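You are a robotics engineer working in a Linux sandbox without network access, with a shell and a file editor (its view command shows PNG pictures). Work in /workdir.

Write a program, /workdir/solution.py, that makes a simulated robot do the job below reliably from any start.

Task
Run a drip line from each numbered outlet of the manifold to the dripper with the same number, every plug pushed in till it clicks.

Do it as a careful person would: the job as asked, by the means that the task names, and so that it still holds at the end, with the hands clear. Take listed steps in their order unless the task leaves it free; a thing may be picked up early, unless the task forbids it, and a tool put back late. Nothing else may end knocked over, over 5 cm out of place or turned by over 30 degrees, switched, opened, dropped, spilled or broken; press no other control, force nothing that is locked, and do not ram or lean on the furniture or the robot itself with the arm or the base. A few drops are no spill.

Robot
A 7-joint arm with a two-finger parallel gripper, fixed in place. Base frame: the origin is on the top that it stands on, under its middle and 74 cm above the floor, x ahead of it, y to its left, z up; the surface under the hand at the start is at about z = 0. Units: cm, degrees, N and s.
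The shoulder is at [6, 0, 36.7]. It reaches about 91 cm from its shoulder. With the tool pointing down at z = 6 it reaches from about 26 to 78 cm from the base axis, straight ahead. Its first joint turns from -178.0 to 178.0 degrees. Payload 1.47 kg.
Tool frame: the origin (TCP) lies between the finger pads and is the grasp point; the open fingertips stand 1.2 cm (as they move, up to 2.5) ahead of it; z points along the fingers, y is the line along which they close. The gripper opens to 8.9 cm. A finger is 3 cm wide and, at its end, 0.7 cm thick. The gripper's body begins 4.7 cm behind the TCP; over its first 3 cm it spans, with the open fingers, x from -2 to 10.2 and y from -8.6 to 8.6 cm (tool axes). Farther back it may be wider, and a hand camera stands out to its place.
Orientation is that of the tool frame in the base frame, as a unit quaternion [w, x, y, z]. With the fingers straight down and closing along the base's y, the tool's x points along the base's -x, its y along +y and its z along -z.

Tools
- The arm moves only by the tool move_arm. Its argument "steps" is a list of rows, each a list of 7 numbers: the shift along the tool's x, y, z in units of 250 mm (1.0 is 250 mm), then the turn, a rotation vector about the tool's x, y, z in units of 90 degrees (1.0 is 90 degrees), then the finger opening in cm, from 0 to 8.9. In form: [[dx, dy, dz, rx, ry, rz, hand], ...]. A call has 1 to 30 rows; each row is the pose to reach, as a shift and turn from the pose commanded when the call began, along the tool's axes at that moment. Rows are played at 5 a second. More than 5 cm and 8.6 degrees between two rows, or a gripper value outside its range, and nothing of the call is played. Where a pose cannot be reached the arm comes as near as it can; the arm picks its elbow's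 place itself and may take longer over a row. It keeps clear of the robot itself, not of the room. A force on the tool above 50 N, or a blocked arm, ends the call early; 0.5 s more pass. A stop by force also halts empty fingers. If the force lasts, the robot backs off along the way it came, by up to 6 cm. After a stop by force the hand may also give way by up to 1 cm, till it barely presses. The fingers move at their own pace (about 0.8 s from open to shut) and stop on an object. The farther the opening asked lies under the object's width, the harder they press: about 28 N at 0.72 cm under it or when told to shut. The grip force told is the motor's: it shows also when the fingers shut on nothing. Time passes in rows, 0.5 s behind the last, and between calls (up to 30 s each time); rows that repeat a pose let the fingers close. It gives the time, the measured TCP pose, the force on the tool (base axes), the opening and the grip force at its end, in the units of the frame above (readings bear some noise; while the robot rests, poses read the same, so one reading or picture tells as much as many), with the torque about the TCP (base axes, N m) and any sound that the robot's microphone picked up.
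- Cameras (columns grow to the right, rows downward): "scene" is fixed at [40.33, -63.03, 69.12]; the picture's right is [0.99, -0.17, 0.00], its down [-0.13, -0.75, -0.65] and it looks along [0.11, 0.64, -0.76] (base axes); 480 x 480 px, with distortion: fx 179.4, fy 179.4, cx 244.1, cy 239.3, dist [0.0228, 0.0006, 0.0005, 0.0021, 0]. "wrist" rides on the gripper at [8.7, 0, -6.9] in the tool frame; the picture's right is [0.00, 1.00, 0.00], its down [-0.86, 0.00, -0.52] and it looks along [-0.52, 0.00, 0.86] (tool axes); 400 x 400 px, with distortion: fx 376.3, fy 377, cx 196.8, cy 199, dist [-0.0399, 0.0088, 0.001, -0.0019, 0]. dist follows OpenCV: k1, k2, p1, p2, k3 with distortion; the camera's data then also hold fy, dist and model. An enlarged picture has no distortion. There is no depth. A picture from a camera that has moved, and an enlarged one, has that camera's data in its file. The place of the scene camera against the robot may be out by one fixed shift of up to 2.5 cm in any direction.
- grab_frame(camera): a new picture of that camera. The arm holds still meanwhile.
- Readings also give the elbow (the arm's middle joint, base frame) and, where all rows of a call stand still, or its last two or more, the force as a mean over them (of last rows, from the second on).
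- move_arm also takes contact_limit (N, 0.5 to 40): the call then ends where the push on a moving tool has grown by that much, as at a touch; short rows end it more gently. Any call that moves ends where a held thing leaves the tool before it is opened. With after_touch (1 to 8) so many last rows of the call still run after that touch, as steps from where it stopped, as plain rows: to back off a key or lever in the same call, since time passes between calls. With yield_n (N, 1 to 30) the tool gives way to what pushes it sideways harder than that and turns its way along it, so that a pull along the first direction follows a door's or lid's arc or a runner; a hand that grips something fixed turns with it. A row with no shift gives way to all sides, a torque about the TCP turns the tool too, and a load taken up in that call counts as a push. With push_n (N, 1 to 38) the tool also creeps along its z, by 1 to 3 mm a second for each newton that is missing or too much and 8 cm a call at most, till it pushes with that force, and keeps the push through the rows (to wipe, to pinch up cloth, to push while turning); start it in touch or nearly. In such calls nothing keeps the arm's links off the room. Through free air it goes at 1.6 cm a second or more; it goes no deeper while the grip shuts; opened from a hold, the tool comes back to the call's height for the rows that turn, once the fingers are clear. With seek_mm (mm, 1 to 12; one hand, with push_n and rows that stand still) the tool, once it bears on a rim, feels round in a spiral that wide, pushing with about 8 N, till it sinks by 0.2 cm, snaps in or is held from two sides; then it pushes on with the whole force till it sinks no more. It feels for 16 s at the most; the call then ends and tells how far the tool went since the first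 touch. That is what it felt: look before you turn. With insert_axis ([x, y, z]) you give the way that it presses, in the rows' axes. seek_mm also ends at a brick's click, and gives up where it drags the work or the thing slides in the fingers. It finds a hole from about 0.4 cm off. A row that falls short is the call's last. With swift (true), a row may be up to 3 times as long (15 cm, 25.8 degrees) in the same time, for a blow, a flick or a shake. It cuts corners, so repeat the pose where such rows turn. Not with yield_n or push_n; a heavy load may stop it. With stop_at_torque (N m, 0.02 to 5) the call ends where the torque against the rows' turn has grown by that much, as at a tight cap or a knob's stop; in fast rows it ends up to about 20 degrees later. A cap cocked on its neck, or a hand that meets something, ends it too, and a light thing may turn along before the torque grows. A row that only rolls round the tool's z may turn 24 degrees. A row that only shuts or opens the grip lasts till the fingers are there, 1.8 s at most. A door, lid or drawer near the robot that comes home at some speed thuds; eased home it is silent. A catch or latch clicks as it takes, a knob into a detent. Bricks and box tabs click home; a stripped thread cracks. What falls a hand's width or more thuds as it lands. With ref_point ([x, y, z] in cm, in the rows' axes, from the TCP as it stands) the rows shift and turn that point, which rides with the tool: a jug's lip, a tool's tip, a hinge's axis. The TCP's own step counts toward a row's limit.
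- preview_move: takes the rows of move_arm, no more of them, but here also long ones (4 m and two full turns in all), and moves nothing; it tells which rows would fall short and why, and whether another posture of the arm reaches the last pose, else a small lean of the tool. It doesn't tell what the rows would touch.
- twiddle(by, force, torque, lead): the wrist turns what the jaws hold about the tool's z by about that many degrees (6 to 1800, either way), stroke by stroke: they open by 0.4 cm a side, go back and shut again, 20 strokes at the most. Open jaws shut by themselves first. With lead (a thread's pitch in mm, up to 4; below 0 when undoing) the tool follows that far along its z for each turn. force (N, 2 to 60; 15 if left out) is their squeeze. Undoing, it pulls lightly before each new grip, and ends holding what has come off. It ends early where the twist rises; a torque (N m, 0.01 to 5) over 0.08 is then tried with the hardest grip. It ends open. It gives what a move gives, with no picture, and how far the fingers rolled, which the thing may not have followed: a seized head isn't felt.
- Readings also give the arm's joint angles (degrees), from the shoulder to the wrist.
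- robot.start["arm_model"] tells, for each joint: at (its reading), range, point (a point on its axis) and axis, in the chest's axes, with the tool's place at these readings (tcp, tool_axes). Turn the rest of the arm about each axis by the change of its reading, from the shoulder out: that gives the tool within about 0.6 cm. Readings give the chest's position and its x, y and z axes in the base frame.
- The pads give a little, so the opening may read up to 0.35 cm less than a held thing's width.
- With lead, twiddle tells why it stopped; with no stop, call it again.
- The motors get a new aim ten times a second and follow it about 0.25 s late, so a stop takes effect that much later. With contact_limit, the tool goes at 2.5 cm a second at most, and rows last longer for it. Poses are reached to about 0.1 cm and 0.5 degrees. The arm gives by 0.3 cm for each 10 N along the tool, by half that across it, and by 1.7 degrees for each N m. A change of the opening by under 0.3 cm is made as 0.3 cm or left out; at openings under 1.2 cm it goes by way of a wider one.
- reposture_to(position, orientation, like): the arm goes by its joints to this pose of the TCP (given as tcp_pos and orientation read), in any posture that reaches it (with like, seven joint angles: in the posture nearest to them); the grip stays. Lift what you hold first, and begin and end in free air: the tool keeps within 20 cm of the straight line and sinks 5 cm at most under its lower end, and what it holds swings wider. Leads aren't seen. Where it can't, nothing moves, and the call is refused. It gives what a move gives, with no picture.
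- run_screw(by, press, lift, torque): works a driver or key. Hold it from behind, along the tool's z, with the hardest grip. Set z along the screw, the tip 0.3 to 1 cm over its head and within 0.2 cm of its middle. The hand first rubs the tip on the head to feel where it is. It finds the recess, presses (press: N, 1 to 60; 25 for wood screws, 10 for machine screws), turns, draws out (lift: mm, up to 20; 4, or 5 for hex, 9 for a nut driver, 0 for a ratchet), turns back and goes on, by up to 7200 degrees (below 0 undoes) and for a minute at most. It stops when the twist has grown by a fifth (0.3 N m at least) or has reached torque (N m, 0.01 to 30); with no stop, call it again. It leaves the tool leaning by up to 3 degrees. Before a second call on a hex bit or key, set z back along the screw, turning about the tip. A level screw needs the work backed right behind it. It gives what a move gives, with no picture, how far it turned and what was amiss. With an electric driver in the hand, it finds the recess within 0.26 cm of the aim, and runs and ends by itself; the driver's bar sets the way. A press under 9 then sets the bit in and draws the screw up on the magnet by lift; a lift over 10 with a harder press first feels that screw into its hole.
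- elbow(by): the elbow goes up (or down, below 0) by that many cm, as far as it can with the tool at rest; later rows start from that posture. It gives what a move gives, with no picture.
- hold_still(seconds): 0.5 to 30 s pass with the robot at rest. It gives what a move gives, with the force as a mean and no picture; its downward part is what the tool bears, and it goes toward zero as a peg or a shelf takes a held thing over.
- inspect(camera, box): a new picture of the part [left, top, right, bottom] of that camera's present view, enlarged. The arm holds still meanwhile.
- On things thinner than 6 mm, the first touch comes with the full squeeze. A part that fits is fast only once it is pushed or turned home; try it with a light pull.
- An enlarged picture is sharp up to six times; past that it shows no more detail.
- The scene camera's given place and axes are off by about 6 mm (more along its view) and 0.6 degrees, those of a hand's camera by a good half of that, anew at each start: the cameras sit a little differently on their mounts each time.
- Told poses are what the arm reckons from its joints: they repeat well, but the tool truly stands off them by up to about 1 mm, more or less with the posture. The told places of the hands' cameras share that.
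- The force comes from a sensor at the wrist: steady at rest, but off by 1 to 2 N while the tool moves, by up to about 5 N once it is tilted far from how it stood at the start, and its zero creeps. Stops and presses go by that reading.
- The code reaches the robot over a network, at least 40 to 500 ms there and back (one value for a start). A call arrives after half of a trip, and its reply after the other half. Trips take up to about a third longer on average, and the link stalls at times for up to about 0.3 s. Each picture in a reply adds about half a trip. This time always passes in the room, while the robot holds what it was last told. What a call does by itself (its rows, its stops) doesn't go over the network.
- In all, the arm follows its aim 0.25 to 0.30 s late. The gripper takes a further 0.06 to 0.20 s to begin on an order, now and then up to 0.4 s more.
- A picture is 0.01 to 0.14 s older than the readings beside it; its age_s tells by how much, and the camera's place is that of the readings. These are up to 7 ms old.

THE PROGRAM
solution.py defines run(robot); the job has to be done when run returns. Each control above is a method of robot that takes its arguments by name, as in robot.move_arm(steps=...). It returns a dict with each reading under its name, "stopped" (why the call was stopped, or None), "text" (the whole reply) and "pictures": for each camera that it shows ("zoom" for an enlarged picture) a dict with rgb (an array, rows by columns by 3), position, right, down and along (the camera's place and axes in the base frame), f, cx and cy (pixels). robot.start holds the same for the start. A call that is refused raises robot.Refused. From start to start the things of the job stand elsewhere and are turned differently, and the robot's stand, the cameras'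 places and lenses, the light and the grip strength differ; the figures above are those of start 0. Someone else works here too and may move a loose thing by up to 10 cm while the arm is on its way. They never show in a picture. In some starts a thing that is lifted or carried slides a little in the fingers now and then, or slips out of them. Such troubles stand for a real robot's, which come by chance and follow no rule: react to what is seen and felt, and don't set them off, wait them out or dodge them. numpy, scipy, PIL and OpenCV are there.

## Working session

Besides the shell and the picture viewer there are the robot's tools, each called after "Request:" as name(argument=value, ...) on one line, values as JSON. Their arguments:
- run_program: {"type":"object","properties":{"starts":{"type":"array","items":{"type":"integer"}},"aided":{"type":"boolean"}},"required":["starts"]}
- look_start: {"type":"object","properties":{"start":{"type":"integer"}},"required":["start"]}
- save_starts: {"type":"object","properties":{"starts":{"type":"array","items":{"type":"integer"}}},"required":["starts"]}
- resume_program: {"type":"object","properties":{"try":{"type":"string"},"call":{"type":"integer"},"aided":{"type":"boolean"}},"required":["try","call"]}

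Start 0 reads:
time_s: 0.0
tcp_pos: [45.79, 17.39, 34.15]
orientation: [0.001, -0.001, 1.0, 0.0]
contact_force: [0.0, 0.0, 0.0]
moment: [0.0, 0.0, 0.0]
finger_gap: 8.88
finger_force: 0.1
joint angles: [103.1, -26.3, -69.8, 121.3, -26.2, 70.3, -135.3]
elbow: [13.39, -9.9, 63.81]
chest position: [-0.0, 0.0, 36.69]
chest axes: [[1.0, 0.0004, 0.0], [-0.0004, 1.0, 0.0], [0.0, 0.0, 1.0]]
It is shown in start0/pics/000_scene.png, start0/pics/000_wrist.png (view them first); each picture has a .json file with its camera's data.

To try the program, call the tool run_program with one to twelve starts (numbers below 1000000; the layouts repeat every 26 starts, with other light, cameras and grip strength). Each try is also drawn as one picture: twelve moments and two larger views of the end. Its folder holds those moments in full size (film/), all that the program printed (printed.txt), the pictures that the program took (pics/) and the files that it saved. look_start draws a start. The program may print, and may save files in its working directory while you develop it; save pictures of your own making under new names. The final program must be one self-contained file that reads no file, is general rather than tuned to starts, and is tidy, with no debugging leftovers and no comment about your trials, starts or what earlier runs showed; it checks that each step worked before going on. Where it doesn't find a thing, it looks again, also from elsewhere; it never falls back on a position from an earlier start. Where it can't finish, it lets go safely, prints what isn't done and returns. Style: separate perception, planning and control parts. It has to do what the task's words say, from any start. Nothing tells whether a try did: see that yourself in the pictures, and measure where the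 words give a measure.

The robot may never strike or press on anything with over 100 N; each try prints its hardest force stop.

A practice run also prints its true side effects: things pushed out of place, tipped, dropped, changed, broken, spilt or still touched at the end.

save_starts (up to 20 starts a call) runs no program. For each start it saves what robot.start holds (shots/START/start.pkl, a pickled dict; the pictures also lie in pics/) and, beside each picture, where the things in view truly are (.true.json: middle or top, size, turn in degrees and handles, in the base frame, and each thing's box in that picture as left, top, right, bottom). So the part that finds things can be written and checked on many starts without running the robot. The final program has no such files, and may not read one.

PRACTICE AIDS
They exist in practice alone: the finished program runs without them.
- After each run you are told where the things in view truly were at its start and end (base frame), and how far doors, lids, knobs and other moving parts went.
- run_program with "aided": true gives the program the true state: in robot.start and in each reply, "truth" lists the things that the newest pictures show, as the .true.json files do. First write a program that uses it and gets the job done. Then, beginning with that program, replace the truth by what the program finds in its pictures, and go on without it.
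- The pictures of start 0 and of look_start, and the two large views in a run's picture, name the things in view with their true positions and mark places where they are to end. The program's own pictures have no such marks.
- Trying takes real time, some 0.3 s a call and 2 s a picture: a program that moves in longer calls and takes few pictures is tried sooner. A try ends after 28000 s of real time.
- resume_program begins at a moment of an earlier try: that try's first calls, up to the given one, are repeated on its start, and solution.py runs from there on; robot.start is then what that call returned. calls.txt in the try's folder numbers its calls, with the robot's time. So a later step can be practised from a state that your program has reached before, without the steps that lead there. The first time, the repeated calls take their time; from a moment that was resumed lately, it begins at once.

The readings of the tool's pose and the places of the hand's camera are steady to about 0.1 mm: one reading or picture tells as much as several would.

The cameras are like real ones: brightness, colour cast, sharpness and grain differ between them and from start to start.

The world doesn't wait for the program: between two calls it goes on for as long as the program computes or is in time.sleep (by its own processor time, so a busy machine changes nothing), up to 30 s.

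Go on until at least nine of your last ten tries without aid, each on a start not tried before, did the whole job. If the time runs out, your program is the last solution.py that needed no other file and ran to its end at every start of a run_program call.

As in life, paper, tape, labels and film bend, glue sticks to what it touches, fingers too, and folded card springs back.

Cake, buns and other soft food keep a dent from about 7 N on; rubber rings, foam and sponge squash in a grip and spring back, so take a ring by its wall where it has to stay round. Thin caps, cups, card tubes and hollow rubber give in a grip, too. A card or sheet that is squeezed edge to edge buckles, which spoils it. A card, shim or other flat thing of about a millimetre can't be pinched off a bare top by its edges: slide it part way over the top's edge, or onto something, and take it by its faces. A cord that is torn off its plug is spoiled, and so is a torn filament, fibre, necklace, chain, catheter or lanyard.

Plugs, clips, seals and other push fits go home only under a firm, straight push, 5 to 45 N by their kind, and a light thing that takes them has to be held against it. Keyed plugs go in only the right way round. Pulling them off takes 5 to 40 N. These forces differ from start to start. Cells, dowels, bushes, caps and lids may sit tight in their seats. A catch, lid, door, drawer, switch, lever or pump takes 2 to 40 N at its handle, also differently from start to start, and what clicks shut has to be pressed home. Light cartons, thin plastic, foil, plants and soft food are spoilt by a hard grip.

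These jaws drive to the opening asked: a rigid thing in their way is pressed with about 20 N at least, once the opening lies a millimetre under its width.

```bash
cd /workdir; ls -laR . | head -50; cat start0/pics/*.json; nproc; free -g; python3 -V; pip list 2>/dev/null
```

```text
.:
total 16
drwxr-xr-x  4 agent agent 4096 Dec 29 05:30 .
drwxr-xr-x 22 root  root  4096 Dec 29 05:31 ..
drwxr-xr-x  2 agent agent 4096 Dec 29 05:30 pics
drwxr-xr-x  3 agent agent 4096 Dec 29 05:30 start0

./pics:
total 8
drwxr-xr-x 2 agent agent 4096 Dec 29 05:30 .
drwxr-xr-x 4 agent agent 4096 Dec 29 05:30 ..

./start0:
total 12
drwxr-xr-x 3 agent agent 4096 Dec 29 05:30 .
drwxr-xr-x 4 agent agent 4096 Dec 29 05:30 ..
drwxr-xr-x 2 agent agent 4096 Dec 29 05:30 pics

./start0/pics:
total 708
drwxr-xr-x 2 agent agent   4096 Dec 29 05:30 .
drwxr-xr-x 3 agent agent   4096 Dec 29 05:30 ..
-rw-r--r-- 1 agent agent    273 Jan  1  1970 000_scene.json
-rw-r--r-- 1 agent agent 438977 Jan  1  1970 000_scene.png
-rw-r--r-- 1 agent agent    266 Jan  1  1970 000_wrist.json
-rw-r--r-- 1 agent agent 265358 Jan  1  1970 000_wrist.png
{"position": [40.33, -63.03, 69.12], "right": [0.9861, -0.1659, 0.0], "down": [-0.1267, -0.7531, -0.6456], "along": [0.1071, 0.6367, -0.7637], "f": 179.4, "cx": 244.1, "cy": 239.3, "fy": 179.4, "dist": [0.0228, 0.0006, 0.0005, 0.0021, 0], "model": "radial", "age_s": 0.033}{"position": [37.06, 17.29, 41.15], "right": [-0.0017, 1.0, -0.0], "down": [0.8554, 0.0015, 0.518], "along": [0.518, 0.0009, -0.8554], "f": 376.3, "cx": 196.8, "cy": 199.0, "fy": 377.0, "dist": [-0.0399, 0.0088, 0.001, -0.0019, 0], "model": "radial", "age_s": 0.031}2
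               total        used        free      shared  buff/cache   available
Mem:               3           0           3           0           0           3
Swap:              0           0           0
Python 3.13.15
```

View /workdir/start0/pics/000_scene.png

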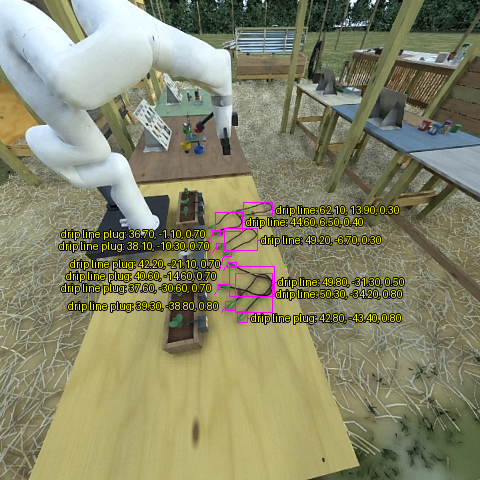

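View /workdir/start0/pics/000_wrist.png

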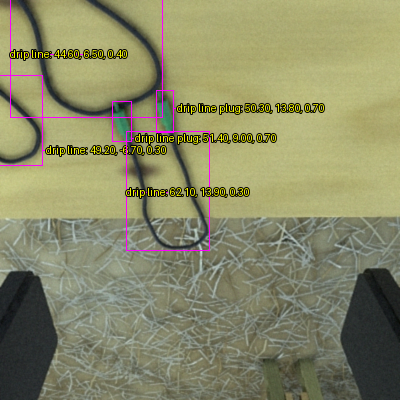

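Request:
save_starts(starts=[0,1,2,3,4,5,6,7,8,9,10,11,12])

```text
shots/0: start.pkl, pics/000_scene.true.json, pics/000_wrist.true.json
shots/1: start.pkl, pics/000_scene.true.json, pics/000_wrist.true.json
shots/2: start.pkl, pics/000_scene.true.json, pics/000_wrist.true.json
shots/3: start.pkl, pics/000_scene.true.json, pics/000_wrist.true.json
shots/4: start.pkl, pics/000_scene.true.json, pics/000_wrist.true.json
shots/5: start.pkl, pics/000_scene.true.json, pics/000_wrist.true.json
shots/6: start.pkl, pics/000_scene.true.json, pics/000_wrist.true.json
shots/7: start.pkl, pics/000_scene.true.json, pics/000_wrist.true.json
shots/8: start.pkl, pics/000_scene.true.json, pics/000_wrist.true.json
shots/9: start.pkl, pics/000_scene.true.json, pics/000_wrist.true.json
shots/10: start.pkl, pics/000_scene.true.json, pics/000_wrist.true.json
shots/11: start.pkl, pics/000_scene.true.json, pics/000_wrist.true.json
shots/12: start.pkl, pics/000_scene.true.json, pics/000_wrist.true.json
```

Request:
look_start(start=1)

```text
time_s: 0.0
tcp_pos: [44.95, -20.17, 32.09]
orientation: [0.0, -0.001, 1.0, 0.0]
contact_force: [0.0, 0.0, 0.0]
moment: [0.0, 0.0, 0.0]
finger_gap: 8.88
finger_force: 0.0
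joint angles: [-33.7, -5.4, 6.2, 124.0, 0.7, 61.4, 152.0]
elbow: [8.3, -0.9, 66.41]
chest position: [-0.01, -0.0, 36.7]
chest axes: [[1.0, 0.0004, 0.0], [-0.0004, 1.0, 0.0], [0.0, 0.0, 1.0]]
pictures: runs/002_start1/pics/000_scene.png, runs/002_start1/pics/000_wrist.png
```

```bash
cd /workdir; ls -R shots/0 runs; cat shots/0/pics/000_scene.true.json; echo; cat shots/0/pics/000_wrist.true.json; python3 -c "
import pickle
d=pickle.load(open('shots/0/start.pkl','rb'))
for k,v in d.items():
    if k!='pictures': print(k,repr(v))
for k,v in d['pictures'].items():
    print(k,{a:(b if a!='rgb' else b.shape) for a,b in v.items()})
import numpy,scipy,cv2,PIL
print(numpy.__version__,scipy.__version__,cv2.__version__,PIL.__version__)
"
```

```text
runs:
002_start1

runs/002_start1:
pics

runs/002_start1/pics:
000_scene.json
000_scene.png
000_wrist.json
000_wrist.png

shots/0:
pics
start.pkl

shots/0/pics:
000_scene.json
000_scene.png
000_scene.true.json
000_wrist.json
000_wrist.png
000_wrist.true.json
{"time_s": 0.0, "things": [{"name": "drip line", "centre": [50.3, -34.2, 0.8], "corners": [[41.1, -37.6, 0.9], [44.4, -42.0, 0.9], [57.3, -31.9, 0.3], [53.8, -27.9, 0.8]], "top_z": 1.0, "box": [235, 273, 272, 312]}, {"name": "drip line plug", "centre": [42.8, -43.4, 0.8], "size": [1.2, 1.4, 4.6], "yaw": 130.0, "tilt": 86, "foot_top_z": [-0.1, 1.7], "box": [237, 311, 247, 322]}, {"name": "drip line plug", "centre": [39.3, -38.8, 0.8], "size": [1.2, 1.4, 4.6], "yaw": 123.0, "tilt": 87, "foot_top_z": [-0.1, 1.6], "box": [225, 301, 235, 310]}, {"name": "drip line", "centre": [49.8, -31.3, 0.5], "corners": [[39.6, -31.3, 0.7], [54.5, -36.9, 0.4], [57.0, -31.6, 0.9], [43.8, -22.5, 0.7]], "top_z": 0.9, "box": [229, 266, 274, 296]}, {"name": "drip line plug", "centre": [37.6, -30.6, 0.7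], "size": [1.2, 1.4, 4.6], "yaw": 72.0, "tilt": 90, "foot_top_z": [0.0, 1.4], "box": [218, 284, 229, 289]}, {"name": "drip line plug", "centre": [42.2, -21.1, 0.7], "size": [1.2, 1.4, 4.6], "yaw": 49.0, "tilt": 91, "foot_top_z": [-0.1, 1.5], "box": [227, 262, 236, 267]}, {"name": "drip line", "centre": [49.2, -6.7, 0.3], "corners": [[39.9, -9.2, 0.7], [42.4, -13.6, 0.7], [56.5, -5.2, 0.3], [53.5, -0.8, 0.3]], "top_z": 0.7, "box": [224, 228, 257, 250]}, {"name": "drip line plug", "centre": [40.6, -14.6, 0.7], "size": [1.2, 1.4, 4.6], "yaw": 120.0, "tilt": 90, "foot_top_z": [0.0, 1.4], "box": [223, 250, 231, 256]}, {"name": "drip line plug", "centre": [38.1, -10.3, 0.7], "size": [1.2, 1.4, 4.6], "yaw": 120.0, "tilt": 90, "foot_top_z": [0.0, 1.4], "box": [216, 243, 225, 249]}, {"name": "drip line", "centre": [44.6, 6.5, 0.4], "corners": [[36.0, 4.3, 0.7], [38.5, 0.0, 0.7], [50.6, 4.8, 0.3], [46.9, 13.5, 0.3]], "top_z": 0.7, "box": [215, 212, 242, 231]}, {"name": "drip line plug", "centre": [36.7, -1.1, 0.7], "size": [1.2, 1.4, 4.6], "yaw": 120.0, "tilt": 90, "foot_top_z": [0.0, 1.4], "box": [212, 230, 220, 235]}, {"name": "drip line", "centre": [62.1, 13.9, 0.3], "corners": [[52.4, 14.3, 0.7], [53.5, 9.5, 0.7], [69.5, 13.1, 0.2], [67.9, 18.3, 0.2]], "top_z": 0.7, "box": [243, 202, 272, 215]}, {"name": "drip line plug", "centre": [51.4, 9.0, 0.7], "size": [1.2, 1.4, 4.6], "yaw": 103.0, "tilt": 91, "foot_top_z": [0.0, 1.5]}, {"name": "drip line plug", "centre": [50.3, 13.8, 0.7], "size": [1.2, 1.4, 4.6], "yaw": 103.0, "tilt": 90, "foot_top_z": [0.0, 1.4]}]}
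{"time_s": 0.0, "things": [{"name": "drip line", "centre": [50.3, -34.2, 0.8], "corners": [[41.1, -37.6, 0.9], [44.4, -42.0, 0.9], [57.3, -31.9, 0.3], [53.8, -27.9, 0.8]], "top_z": 1.0}, {"name": "drip line plug", "centre": [42.8, -43.4, 0.8], "size": [1.2, 1.4, 4.6], "yaw": 130.0, "tilt": 86, "foot_top_z": [-0.1, 1.7]}, {"name": "drip line plug", "centre": [39.3, -38.8, 0.8], "size": [1.2, 1.4, 4.6], "yaw": 123.0, "tilt": 87, "foot_top_z": [-0.1, 1.6]}, {"name": "drip line", "centre": [49.8, -31.3, 0.5], "corners": [[39.6, -31.3, 0.7], [54.5, -36.9, 0.4], [57.0, -31.6, 0.9], [43.8, -22.5, 0.7]], "top_z": 0.9}, {"name": "drip line plug", "centre": [37.6, -30.6, 0.7], "size": [1.2, 1.4, 4.6], "yaw": 72.0, "tilt": 90, "foot_top_z": [0.0, 1.4]}, {"name": "drip line plug", "centre": [42.2, -21.1, 0.7], "size": [1.2, 1.4, 4.6], "yaw": 49.0, "tilt": 91, "foot_top_z": [-0.1, 1.5]}, {"name": "drip line", "centre": [49.2, -6.7, 0.3], "corners": [[39.9, -9.2, 0.7], [42.4, -13.6, 0.7], [56.5, -5.2, 0.3], [53.5, -0.8, 0.3]], "top_z": 0.7, "box": [-12, 75, 42, 165]}, {"name": "drip line plug", "centre": [40.6, -14.6, 0.7], "size": [1.2, 1.4, 4.6], "yaw": 120.0, "tilt": 90, "foot_top_z": [0.0, 1.4]}, {"name": "drip line plug", "centre": [38.1, -10.3, 0.7], "size": [1.2, 1.4, 4.6], "yaw": 120.0, "tilt": 90, "foot_top_z": [0.0, 1.4]}, {"name": "drip line", "centre": [44.6, 6.5, 0.4], "corners": [[36.0, 4.3, 0.7], [38.5, 0.0, 0.7], [50.6, 4.8, 0.3], [46.9, 13.5, 0.3]], "top_z": 0.7, "box": [10, -9, 162, 117]}, {"name": "drip line plug", "centre": [36.7, -1.1, 0.7], "size": [1.2, 1.4, 4.6], "yaw": 120.0, "tilt": 90, "foot_top_z": [0.0, 1.4]}, {"name": "drip line", "centre": [62.1, 13.9, 0.3], "corners": [[52.4, 14.3, 0.7], [53.5, 9.5, 0.7], [69.5, 13.1, 0.2], [67.9, 18.3, 0.2]], "top_z":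 0.7, "box": [126, 131, 209, 250]}, {"name": "drip line plug", "centre": [51.4, 9.0, 0.7], "size": [1.2, 1.4, 4.6], "yaw": 103.0, "tilt": 91, "foot_top_z": [0.0, 1.5], "box": [112, 101, 131, 141]}, {"name": "drip line plug", "centre": [50.3, 13.8, 0.7], "size": [1.2, 1.4, 4.6], "yaw": 103.0, "tilt": 90, "foot_top_z": [0.0, 1.4], "box": [156, 90, 173, 132]}]}stopped None
text 'time_s: 0.0\ntcp_pos: [45.79, 17.39, 34.15]\norientation: [0.001, -0.001, 1.0, 0.0]\ncontact_force: [0.0, 0.0, 0.0]\nmoment: [0.0, 0.0, 0.0]\nfinger_gap: 8.88\nfinger_force: 0.1\njoint angles: [103.1, -26.3, -69.8, 121.3, -26.2, 70.3, -135.3]\nelbow: [13.39, -9.9, 63.81]\nchest position: [-0.0, 0.0, 36.69]\nchest axes: [[1.0, 0.0004, 0.0], [-0.0004, 1.0, 0.0], [0.0, 0.0, 1.0]]'
time_s 0.0
tcp_pos [45.79, 17.39, 34.15]
orientation [0.001, -0.001, 1.0, 0.0]
contact_force [0.0, 0.0, 0.0]
moment [0.0, 0.0, 0.0]
finger_gap 8.88
finger_force 0.1
joint angles [103.1, -26.3, -69.8, 121.3, -26.2, 70.3, -135.3]
elbow [13.39, -9.9, 63.81]
chest position [-0.0, 0.0, 36.69]
chest axes [[1.0, 0.0004, 0.0], [-0.0004, 1.0, 0.0], [0.0, 0.0, 1.0]]
arm_model {'at': [103.11, -26.25, -69.83, 121.33, -26.24, 70.33, -135.29], 'range': [[-175.0, 175.0], [-116.0, 118.0], [-175.0, 175.0], [-3.0, 181.0], [-175.0, 175.0], [-95.0, 178.0], [-175.0, 175.0]], 'point': [[6.0, 0.0, 0.0], [6.0, 0.0, 0.0], [8.94, -12.62, 26.28], [13.37, -9.92, 27.08], [40.35, 12.0, 22.12], [40.35, 12.0, 22.12], [45.75, 17.35, 12.43]], 'axis': [[0.0, 0.0, 1.0], [-0.974, -0.2267, 0.0], [0.1003, -0.4308, 0.8969], [-0.5267, 0.7418, 0.4152], [0.6689, 0.663, -0.3361], [-0.7043, 0.7099, -0.0013], [0.0013, -0.0005, -1.0]], 'slides': [False, False, False, False, False, False, False], 'tcp': [45.77, 17.34, -2.55], 'tool_axes': [[-1.0, -0.0012, -0.0013], [-0.0012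, 1.0, -0.0005], [0.0013, -0.0005, -1.0]]}
scene {'position': array([ 40.33, -63.03,  69.12]), 'right': array([ 0.9861, -0.1659,  0.    ]), 'down': array([-0.1267, -0.7531, -0.6456]), 'along': array([ 0.1071,  0.6367, -0.7637]), 'f': 179.4, 'cx': 244.1, 'cy': 239.3, 'fy': 179.4, 'dist': array([0.0228, 0.0006, 0.0005, 0.0021, 0.    ]), 'model': 'radial', 'age_s': 0.033, 'rgb': (480, 480, 3)}
wrist {'position': array([37.06, 17.29, 41.15]), 'right': array([-0.0017,  1.    , -0.    ]), 'down': array([0.8554, 0.0015, 0.518 ]), 'along': array([ 0.518 ,  0.0009, -0.8554]), 'f': 376.3, 'cx': 196.8, 'cy': 199.0, 'fy': 377.0, 'dist': array([-0.0399,  0.0088,  0.001 , -0.0019,  0.    ]), 'model': 'radial', 'age_s': 0.031, 'rgb': (400, 400, 3)}
2.3.5 1.16.1 4.12.0 12.3.0
```

View /workdir/runs/002_start1/pics/000_scene.png

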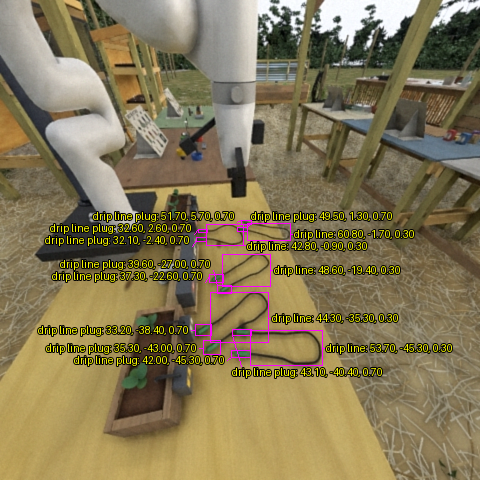

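View /workdir/runs/002_start1/pics/000_wrist.png

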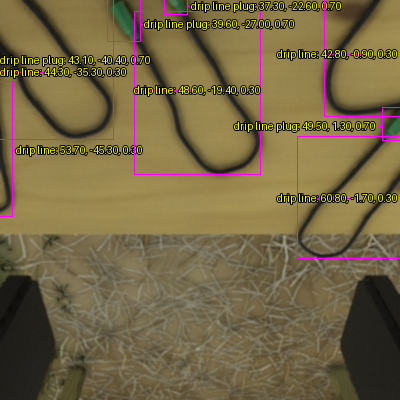

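```bash
cd /workdir; mkdir -p v; python3 -c "
import pickle,cv2,numpy as np,json
ims=[]
for s in range(12):
    d=pickle.load(open(f'shots/{s}/start.pkl','rb'))
    p=d['pictures']['scene']
    print(s,d['tcp_pos'],d['orientation'],p['position'],p['along'],p['f'],d['pictures']['wrist']['f'], d['joint angles'])
    t=json.load(open(f'shots/{s}/pics/000_scene.true.json'))
    print('   ',[(x['name'],x['centre']) for x in t['things'] if x['name']!='drip line' and x['name']!='drip line plug'], len(t['things']))
    ims.append(p['rgb'])
g=np.vstack([np.hstack(ims[i*4:i*4+4]) for i in range(3)])
cv2.imwrite('v/a.png',g[...,::-1])
"
```

```text
0 [45.79, 17.39, 34.15] [0.001, -0.001, 1.0, 0.0] [ 40.33 -63.03  69.12] [ 0.1071  0.6367 -0.7637] 179.4 376.3 [103.1, -26.3, -69.8, 121.3, -26.2, 70.3, -135.3]
    [] 14
1 [44.95, -20.17, 32.09] [0.0, -0.001, 1.0, 0.0] [ 40.33 -62.74  53.4 ] [ 0.1072  0.7304 -0.6746] 197.0 376.3 [-33.7, -5.4, 6.2, 124.0, 0.7, 61.4, 152.0]
    [] 15
2 [25.97, 44.52, 34.12] [0.0, 0.0, 1.0, 0.0] [ 40.92 -47.54  69.85] [ 0.2993  0.7949 -0.5278] 224.4 376.3 [60.2, 3.0, 5.7, 111.1, -0.3, 66.0, -114.0]
    [] 15
3 [30.28, -31.48, 30.98] [0.0, -0.001, 1.0, 0.0] [ 39.43 -48.86  52.67] [-0.1841  0.3709 -0.9102] 188.3 376.3 [-58.1, -12.7, 5.4, 133.2, 1.4, 59.4, 126.4]
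    [] 15
4 [44.96, 28.82, 28.32] [0.0, 0.0, 1.0, 0.0] [ 40.8  -47.38  54.06] [ 0.2581  0.8485 -0.462 ] 247.9 376.3 [19.8, 5.6, 17.1, 118.0, -2.0, 56.6, -142.1]
    [] 15
5 [39.29, 36.16, 36.57] [0.0, -0.001, 1.0, 0.0] [23.57 63.37 53.38] [ 0.5095 -0.5259 -0.6811] 221.1 376.3 [41.4, 2.9, 6.1, 107.2, -0.3, 70.0, -132.4]
    [] 15
6 [45.6, 9.68, 34.17] [0.001, 0.0, 1.0, 0.0] [39.69 63.1  53.08] [-0.0996 -0.6172 -0.7805] 158.0 376.3 [92.5, -37.4, -65.1, 125.4, -34.8, 75.3, -137.3]
    [] 15
7 [14.52, -41.21, 28.89] [0.001, 0.0, 1.0, 0.0] [22.22 47.66 69.49] [ 0.0709 -0.7593 -0.6469] 241.4 376.3 [-82.0, -6.7, 3.5, 131.0, 0.6, 55.7, 101.2]
    [] 15
8 [45.77, 7.14, 37.52] [0.001, 0.0, 1.0, 0.0] [40.09 62.78 53.34] [ 0.0283 -0.7206 -0.6928] 171.7 376.3 [92.5, -43.3, -62.5, 121.1, -37.8, 84.0, -137.2]
    [] 15
9 [24.71, 35.31, 32.3] [0.0, 0.0, 1.0, 0.0] [40.42 48.64 68.75] [ 0.1369 -0.4402 -0.8874] 181.0 376.3 [54.9, -13.0, 6.8, 131.3, 1.8, 61.7, -119.4]
    [] 15
10 [44.23, 13.67, 31.77] [0.0, 0.0, 1.0, 0.0] [39.8  62.97 53.17] [-0.0658 -0.6587 -0.7495] 189.0 376.3 [94.9, -32.5, -65.7, 129.0, -31.6, 69.0, -134.4]
    [] 15
11 [41.23, 14.8, 35.38] [0.0, 0.0, 1.0, 0.0] [39.5  63.61 68.77] [-0.1617 -0.4506 -0.878 ] 185.6 376.3 [72.3, -25.3, -42.9, 130.0, -18.0, 70.0, -141.4]
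    [] 15
```

View /workdir/v/a.png

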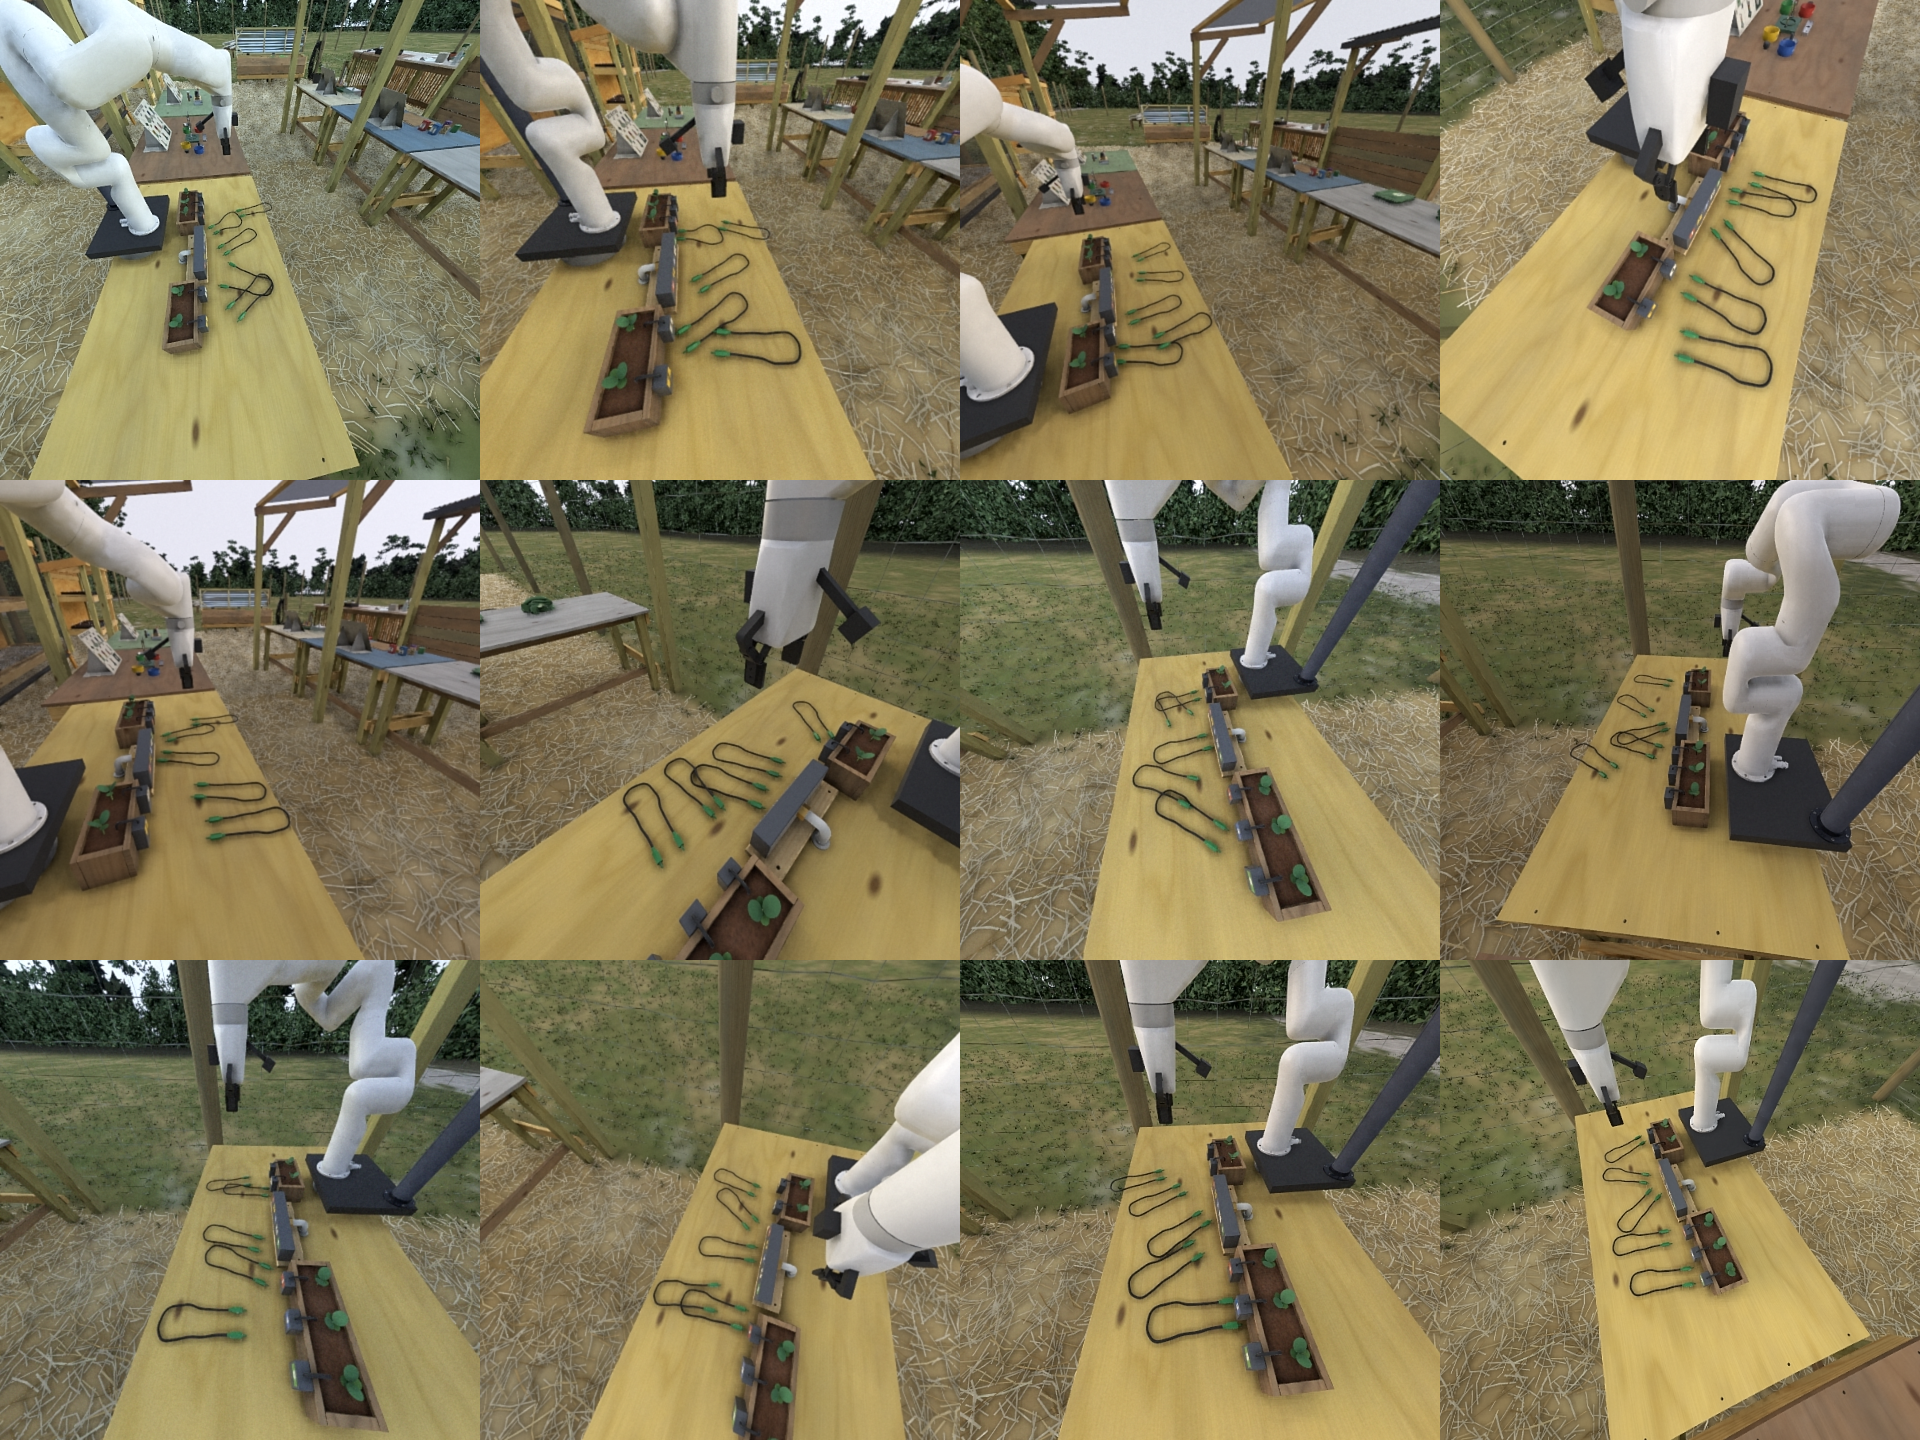

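```bash
cd /workdir; cat > lib0.py <<'EOF'
import numpy as np, pickle
from scipy.spatial.transform import Rotation as Rot

def quat_R(q):
    return Rot.from_quat([q[1], q[2], q[3], q[0]]).as_matrix()
def R_quat(R):
    x, y, z, w = Rot.from_matrix(R).as_quat()
    return [float(w), float(x), float(y), float(z)]
def tool_R(yaw, pitch=0.0):
    """tool x heads along yaw; pitch>0 leans the fingers toward -x of the tool"""
    base = np.diag([1.0, -1.0, -1.0])
    return Rot.from_euler('z', yaw, degrees=True).as_matrix() @ Rot.from_euler('y', pitch, degrees=True).as_matrix() @ base

class Arm:
    def __init__(s, robot):
        s.r = robot; s.last = robot.start
        s.p = np.array(s.last['tcp_pos'], float); s.R = quat_R(s.last['orientation']); s.g = 8.9
    def sync(s):
        s.p = np.array(s.last['tcp_pos'], float); s.R = quat_R(s.last['orientation'])
    def go(s, p, R=None, g=None, step=4.0, turn=8.0, hold=0, **kw):
        R = s.R if R is None else R; g = s.g if g is None else g
        p = np.array(p, float)
        while True:
            d = s.R.T @ (p - s.p); rv = Rot.from_matrix(s.R.T @ R).as_rotvec()
            n = max(1, int(np.ceil(max(np.linalg.norm(d) / step, np.degrees(np.linalg.norm(rv)) / turn))))
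            m = min(n, 30 - hold)
            rows = [list(d * k / n / 25) + list(np.degrees(rv) * k / n / 90) + [g] for k in range(1, m + 1)]
            if m == n: rows += [rows[-1]] * hold
            s.last = s.r.move_arm(steps=[[float(v) for v in r] for r in rows], **kw)
            s.g = g
            if s.last['stopped']:
                s.sync(); return s.last
            s.p = s.p + s.R @ d * m / n; s.R = s.R @ Rot.from_rotvec(rv * m / n).as_matrix()
            if m == n: return s.last
    def repost(s, p, R, like=None):
        kw = {} if like is None else dict(like=like)
        s.last = s.r.reposture_to(position=[float(v) for v in p], orientation=R_quat(R), **kw); s.sync(); return s.last
EOF
cat lib0.py > solution.py; cat >> solution.py <<'EOF'

def run(robot):
    a = Arm(robot)
    log=[]
    r = a.repost([45, 0, 30], tool_R(0), like=[0, -10, 0, 125, 0, 65, 0]); print(r['text'])
    for y in (-30, -10, 10, 30):
        r = a.go([45, y, 20], tool_R(0, 25)); print(r['text']); print(r['pictures'].keys()); log.append(r)
    r = a.go([40, 0, 15], tool_R(0, 25)); print(r['text']); log.append(r)
    r = robot.inspect(camera='wrist', box=[100,100,300,300]); print(r['text']); log.append(r)
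    print({k:v for k,v in r['pictures']['zoom'].items() if k!='rgb'})
    r = robot.grab_frame(camera='wrist'); print(r['text']); log.append(r)
    pickle.dump(log, open('log.pkl','wb'))
EOF
```

```text
(no output)
```

Request:
run_program(starts=[0], aided=true)

```text
start 0: the program ran to its end; ended at 16 s after 8 calls; force stops 0; side effects: none; picture: runs/003_start0/film.png
truly, at the start (base frame, cm): drip line middle [50.3, -34.2, 0.8]; drip line plug middle [42.8, -43.4, 0.8], turned 130.0 degrees; drip line plug middle [39.3, -38.8, 0.8], turned 123.0 degrees; drip line middle [49.8, -31.3, 0.5]; drip line plug middle [37.6, -30.6, 0.7], turned 72.0 degrees; drip line plug middle [42.2, -21.1, 0.7], turned 49.0 degrees; drip line middle [49.2, -6.7, 0.3]; drip line plug middle [40.6, -14.6, 0.7], turned 120.0 degrees; drip line plug middle [38.1, -10.3, 0.7], turned 120.0 degrees; drip line middle [44.6, 6.5, 0.4]; drip line plug middle [36.7, -1.1, 0.7], turned 120.0 degrees; drip line middle [62.1, 13.9, 0.3]; drip line plug middle [51.4, 9.0, 0.7], turned 103.0 degrees; drip line plug middle [50.3, 13.8, 0.7], turned 103.0 degrees
truly, at the end (base frame, cm): drip line middle [50.3, -34.2, 0.8]; drip line plug middle [42.8, -43.4, 0.8], turned 130.0 degrees; drip line plug middle [39.3, -38.8, 0.8], turned 123.0 degrees; drip line middle [49.8, -31.3, 0.5]; drip line plug middle [37.6, -30.6, 0.7], turned 72.0 degrees; drip line plug middle [42.2, -21.1, 0.7], turned 49.0 degrees; drip line middle [49.2, -6.7, 0.3]; drip line plug middle [40.6, -14.6, 0.7], turned 120.0 degrees; drip line plug middle [38.1, -10.3, 0.7], turned 120.0 degrees; drip line middle [44.6, 6.5, 0.4]; drip line plug middle [36.7, -1.1, 0.7],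 turned 120.0 degrees; drip line plug middle [34.1, 3.3, 0.7], turned 120.0 degrees; drip line middle [62.1, 13.9, 0.3]
, 0.0, 1.0]]
time_s: 6.5
tcp_pos: [45.25, -29.85, 20.09]
orientation: [0.001, 0.976, 0.004, -0.217]
contact_force: [-0.2, -0.1, -0.4]
moment: [0.03, 0.01, -0.01]
finger_gap: 8.88
finger_force: 0.0
joint angles: [-17.3, 30.1, -16.8, 98.1, -5.6, 73.9, -31.5]
elbow: [23.7, -7.11, 59.5]
joints allow a turn about the tool's z of: [250.0, -150.0]
chest position: [-0.0, 0.0, 36.69]
chest axes: [[1.0, 0.0, 0.0], [0.0, 1.0, 0.0], [0.0, 0.0, 1.0]]
dict_keys([])
time_s: 9.2
tcp_pos: [45.02, -10.03, 19.98]
orientation: [0.001, 0.976, 0.004, -0.217]
contact_force: [-0.1, -0.4, -0.5]
moment: [0.05, 0.01, -0.03]
finger_gap: 8.88
finger_force: 0.1
joint angles: [-2.9, 16.6, -9.3, 116.9, -2.9, 71.1, -11.4]
elbow: [19.3, -1.49, 63.31]
joints allow a turn about the tool's z of: [190.0, -170.0]
chest position: [-0.0, 0.0, 36.69]
chest axes: [[1.0, 0.0, 0.0], [0.0, 1.0, 0.0], [0.0, 0.0, 1.0]]
dict_keys([])
time_s: 10.8
tcp_pos: [44.94, 10.02, 20.01]
orientation: [0.002, 0.976, 0.004, -0.217]
contact_force: [-0.1, -0.5, -0.4]
moment: [0.07, 0.01, -0.04]
finger_gap: 8.88
finger_force: 0.0
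joint angles: [10.5, 16.2, 1.4, 117.1, 4.5, 71.3, 9.1]
elbow: [19.0, 2.52, 63.4]
joints allow a turn about the tool's z of: [170.0, -190.0]
chest position: [-0.0, 0.0, 36.69]
chest axes: [[1.0, 0.0001, 0.0], [-0.0001, 1.0, 0.0], [0.0, 0.0, 1.0]]
dict_keys([])
time_s: 12.5
tcp_pos: [44.76, 29.99, 19.99]
orientation: [0.002, 0.976, 0.004, -0.217]
contact_force: [-0.1, -0.5, -0.4]
moment: [0.07, 0.01, -0.04]
finger_gap: 8.88
finger_force: 0.0
joint angles: [23.7, 29.1, 9.7, 98.6, 8.7, 74.1, 28.6]
elbow: [22.79, 8.39, 59.8]
joints allow a turn about the tool's z of: [160.0, -250.0]
chest position: [-0.0, 0.0, 36.69]
chest axes: [[1.0, 0.0001, 0.0], [-0.0001, 1.0, 0.0], [0.0, 0.0, 1.0]]
dict_keys([])
time_s: 15.5
tcp_pos: [40.02, 0.11, 15.0]
orientation: [0.001, 0.976, 0.005, -0.217]
contact_force: [0.0, -0.5, -0.4]
moment: [0.07, 0.03, -0.05]
finger_gap: 8.88
finger_force: 0.0
joint angles: [3.7, 12.6, -3.4, 132.3, 0.7, 60.1, -0.9]
elbow: [17.51, 0.41, 64.21]
joints allow a turn about the tool's z of: [180.0, -180.0]
chest position: [-0.0, 0.0, 36.69]
chest axes: [[1.0, 0.0, 0.0], [0.0, 1.0, 0.0], [0.0, 0.0, 1.0]]
1.99 times; it has an f, cx and cy of its own
{'position': array([50.75,  0.15, 17.72]), 'right': array([ 1.02e-02, -1.00e+00, -9.00e-04]), 'down': array([-0.5576, -0.0065,  0.83  ]), 'along': array([-0.83  , -0.0079, -0.5577]), 'f': 747.8, 'cx': 193.0, 'cy': 198.1, 'age_s': 0.049}
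taken
```

```bash
cd /workdir; ls -R runs/003_start0; cat runs/003_start0/calls.txt; head -30 runs/003_start0/printed.txt
```

```text
runs/003_start0:
calls.txt
film
film.png
log.pkl
pics
printed.txt
solution.py

runs/003_start0/film:
00_0s.png
01_0s.png
02_7s.png
03_7s.png
04_7s.png
05_7s.png
06_12s.png
07_12s.png
08_12s.png
09_12s.png
10_16s.png
11_16s.png

runs/003_start0/pics:
000_scene.json
000_scene.png
000_wrist.json
000_wrist.png
009_zoom.json
009_zoom.png
010_wrist.json
010_wrist.png
1 3.5 s reposture_to
2 6.5 s move_arm
3 9.2 s move_arm
4 10.8 s move_arm
5 12.5 s move_arm
6 15.5 s move_arm
7 15.6 s inspect
8 15.8 s grab_frame
time_s: 3.5
tcp_pos: [45.03, -0.07, 29.99]
orientation: [0.0, 1.0, -0.003, 0.0]
contact_force: [0.0, -0.2, 0.0]
moment: [0.03, 0.0, 0.0]
finger_gap: 8.88
finger_force: 0.1
joint angles: [1.1, -13.4, -1.1, 135.7, -0.3, 57.7, 0.5]
elbow: [4.32, -0.09, 66.4]
chest position: [-0.0, 0.0, 36.69]
chest axes: [[1.0, 0.0, 0.0], [0.0, 1.0, 0.0], [0.0, 0.0, 1.0]]
time_s: 6.5
tcp_pos: [45.25, -29.85, 20.09]
orientation: [0.001, 0.976, 0.004, -0.217]
contact_force: [-0.2, -0.1, -0.4]
moment: [0.03, 0.01, -0.01]
finger_gap: 8.88
finger_force: 0.0
joint angles: [-17.3, 30.1, -16.8, 98.1, -5.6, 73.9, -31.5]
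elbow: [23.7, -7.11, 59.5]
joints allow a turn about the tool's z of: [250.0, -150.0]
chest position: [-0.0, 0.0, 36.69]
chest axes: [[1.0, 0.0, 0.0], [0.0, 1.0, 0.0], [0.0, 0.0, 1.0]]
dict_keys([])
time_s: 9.2
tcp_pos: [45.02, -10.03, 19.98]
orientation: [0.001, 0.976, 0.004, -0.217]
contact_force: [-0.1, -0.4, -0.5]
moment: [0.05, 0.01, -0.03]
finger_gap: 8.88
```

View /workdir/runs/003_start0/film.png

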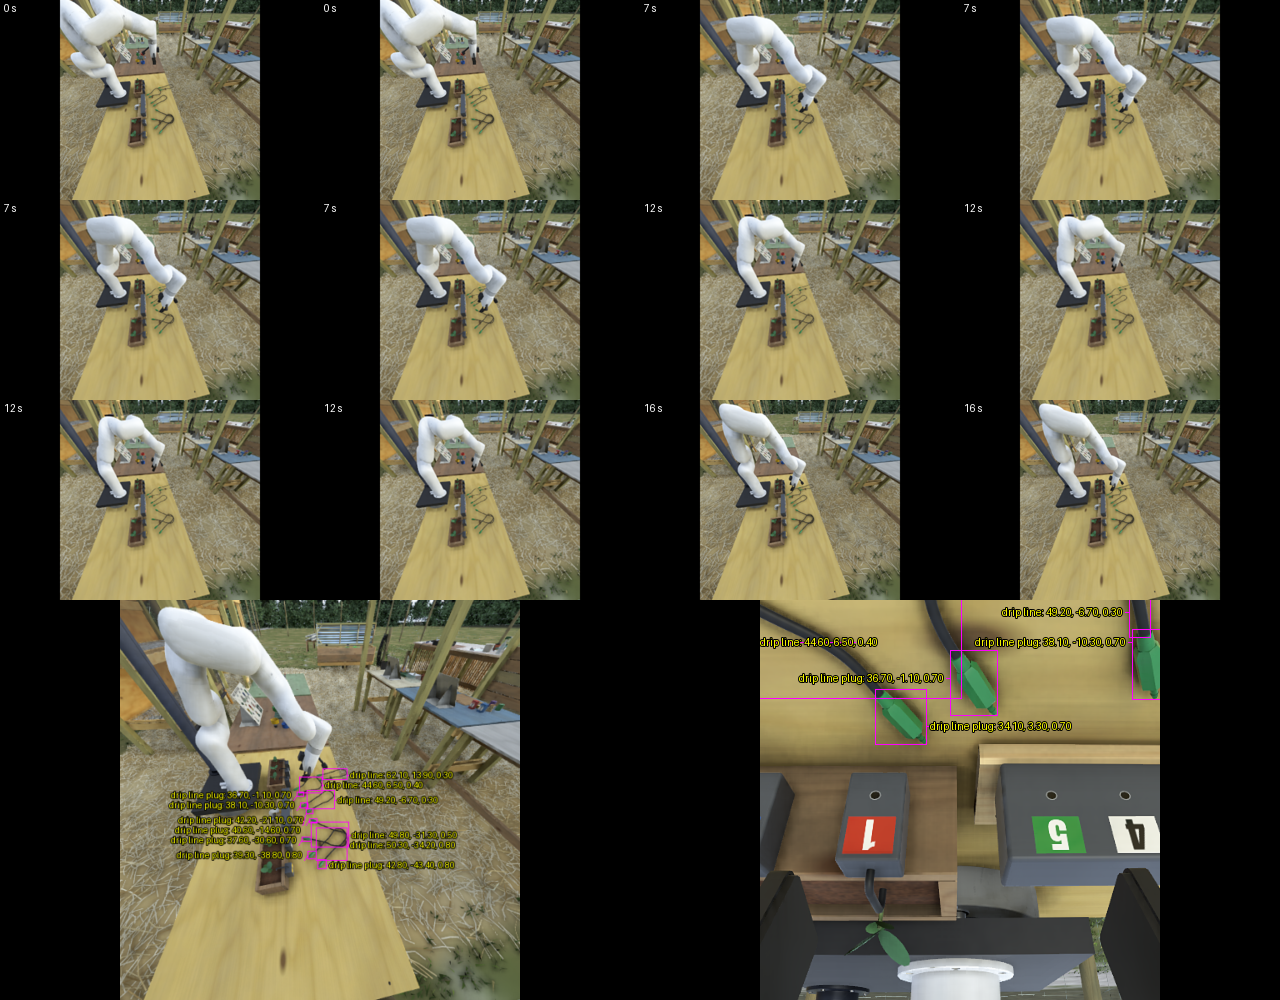

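```bash
cd /workdir; cat lib0.py > solution.py; cat >> solution.py <<'EOF'

def run(robot):
    a = Arm(robot)
    log=[]
    r = a.repost([45, 0, 30], tool_R(0), like=[0, -10, 0, 125, 0, 65, 0])
    for y in (-45,-30, -15, 0, 15, 30):
        r = a.go([45, y, 17], tool_R(0, 20))
        log.append(robot.grab_frame(camera='wrist'))
    for y in (25, 5, -15, -35):
        r = a.go([48, y, 25], tool_R(0, -31))
        print(r['text'])
        log.append(robot.grab_frame(camera='wrist'))
    r = a.go([40, -10, 15], tool_R(0, 25))
    log.append(robot.grab_frame(camera='wrist'))
    log.append(robot.inspect(camera='wrist', box=[150,150,250,250]))
    log.append(robot.inspect(camera='wrist', box=[100,0,250,150]))
    pickle.dump(log, open('log.pkl','wb'))
EOF
cat > mont.py <<'EOF'
import sys,cv2,glob,numpy as np
def mont(ims,out,cols=4,rot=False,size=None):
    ims=[i[::-1,::-1] if rot else i for i in ims]
    if size: ims=[cv2.resize(i,(size,size),interpolation=cv2.INTER_CUBIC) for i in ims]
    h=max(i.shape[0] for i in ims); w=max(i.shape[1] for i in ims)
    rows=(len(ims)+cols-1)//cols
    g=np.zeros((rows*h,cols*w,3),np.uint8)
    for k,i in enumerate(ims):
        g[k//cols*h:k//cols*h+i.shape[0],k%cols*w:k%cols*w+i.shape[1]]=i
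    cv2.imwrite(out,g)
if __name__=='__main__':
    import argparse
    p=argparse.ArgumentParser(); p.add_argument('files',nargs='+'); p.add_argument('-o',default='v/a.png'); p.add_argument('-c',type=int,default=4); p.add_argument('-r',action='store_true'); p.add_argument('-s',type=int)
    a=p.parse_args()
    ims=[]
    for f in a.files:
        i=cv2.imread(f)
        if a.r: i=np.ascontiguousarray(i[::-1,::-1])
        cv2.putText(i,f.split('/')[-1][:-4],(3,12),0,0.4,(255,0,255),1); ims.append(i)
    mont(ims,a.o,a.c,False,a.s)
EOF
```

```text
(no output)
```

Request:
run_program(starts=[0], aided=true)

```text
start 0: the program ran to its end; ended at 26 s after 25 calls; force stops 0; side effects: none; picture: runs/004_start0/film.png
truly, at the start (base frame, cm): drip line middle [50.3, -34.2, 0.8]; drip line plug middle [42.8, -43.4, 0.8], turned 130.0 degrees; drip line plug middle [39.3, -38.8, 0.8], turned 123.0 degrees; drip line middle [49.8, -31.3, 0.5]; drip line plug middle [37.6, -30.6, 0.7], turned 72.0 degrees; drip line plug middle [42.2, -21.1, 0.7], turned 49.0 degrees; drip line middle [49.2, -6.7, 0.3]; drip line plug middle [40.6, -14.6, 0.7], turned 120.0 degrees; drip line plug middle [38.1, -10.3, 0.7], turned 120.0 degrees; drip line middle [44.6, 6.5, 0.4]; drip line plug middle [36.7, -1.1, 0.7], turned 120.0 degrees; drip line middle [62.1, 13.9, 0.3]; drip line plug middle [51.4, 9.0, 0.7], turned 103.0 degrees; drip line plug middle [50.3, 13.8, 0.7], turned 103.0 degrees
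truly, at the end (base frame, cm): drip line middle [50.3, -34.2, 0.8]; drip line plug middle [42.8, -43.4, 0.8], turned 130.0 degrees; drip line plug middle [39.3, -38.8, 0.8], turned 123.0 degrees; drip line middle [49.8, -31.3, 0.5]; drip line plug middle [37.6, -30.6, 0.7], turned 72.0 degrees; drip line plug middle [42.2, -21.1, 0.7], turned 49.0 degrees; drip line middle [49.2, -6.7, 0.3]; drip line plug middle [40.6, -14.6, 0.7], turned 120.0 degrees; drip line plug middle [38.1, -10.3, 0.7], turned 120.0 degrees; drip line middle [44.6, 6.5, 0.4]; drip line plug middle [36.7, -1.1, 0.7], turned 120.0 degrees; drip line plug middle [34.1, 3.3, 0.7], turned 120.0 degrees; drip line middle [62.1, 13.9, 0.3]
time_s: 17.0
tcp_pos: [48.07, 25.03, 25.1]
orientation: [-0.002, 0.963, -0.002, 0.269]
contact_force: [0.1, 0.4, 0.7]
moment: [-0.05, 0.06, -0.03]
finger_gap: 8.88
finger_force: 0.0
joint angles: [31.6, -1.2, 0.7, 140.4, -50.3, 20.9, 76.9]
elbow: [9.91, 2.5, 66.08]
joints allow a turn about the tool's z of: [90.0, -250.0]
chest position: [-0.0, 0.0, 36.69]
chest axes: [[1.0, 0.0, 0.0], [0.0, 1.0, 0.0], [0.0, 0.0, 1.0]]
time_s: 18.9
tcp_pos: [47.96, 4.97, 25.03]
orientation: [-0.002, 0.963, -0.001, 0.268]
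contact_force: [0.2, 0.4, 0.8]
moment: [-0.04, 0.08, -0.04]
finger_gap: 8.88
finger_force: 0.1
joint angles: [21.5, -15.0, -21.4, 157.9, -44.8, 6.9, 42.6]
elbow: [4.01, -2.79, 66.29]
joints allow a turn about the tool's z of: [220.0, -240.0]
chest position: [-0.0, 0.0, 36.69]
chest axes: [[1.0, 0.0, 0.0], [0.0, 1.0, 0.0], [0.0, 0.0, 1.0]]
time_s: 20.7
tcp_pos: [47.94, -15.03, 25.0]
orientation: [-0.002, 0.964, -0.001, 0.267]
contact_force: [0.3, 0.2, 0.7]
moment: [-0.04, 0.09, -0.02]
finger_gap: 8.88
finger_force: 0.1
joint angles: [41.2, -23.0, -71.2, 153.2, -33.2, 9.1, -1.9]
elbow: [1.8, -10.31, 64.29]
joints allow a turn about the tool's z of: [230.0, -200.0]
chest position: [-0.0, 0.0, 36.69]
chest axes: [[1.0, 0.0, 0.0], [0.0, 1.0, 0.0], [0.0, 0.0, 1.0]]
time_s: 22.5
tcp_pos: [47.94, -35.04, 24.91]
orientation: [-0.002, 0.964, -0.001, 0.267]
contact_force: [0.0, 0.2, 0.9]
moment: [-0.04, 0.06, -0.02]
finger_gap: 8.88
finger_force: 0.0
joint angles: [60.2, -38.8, -103.6, 127.5, -32.6, 24.3, -25.9]
elbow: [0.8, -19.3, 58.7]
joints allow a turn about the tool's z of: [250.0, -170.0]
chest position: [-0.0, 0.0, 36.69]
chest axes: [[1.0, -0.0001, 0.0], [0.0001, 1.0, 0.0], [0.0, 0.0, 1.0]]
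```

```bash
cd /workdir; ls runs/004_start0/pics/*.png | wc -l; python3 mont.py -r -c 4 $(ls runs/004_start0/pics/*.png | tail -n +3)
```

```text
15
```

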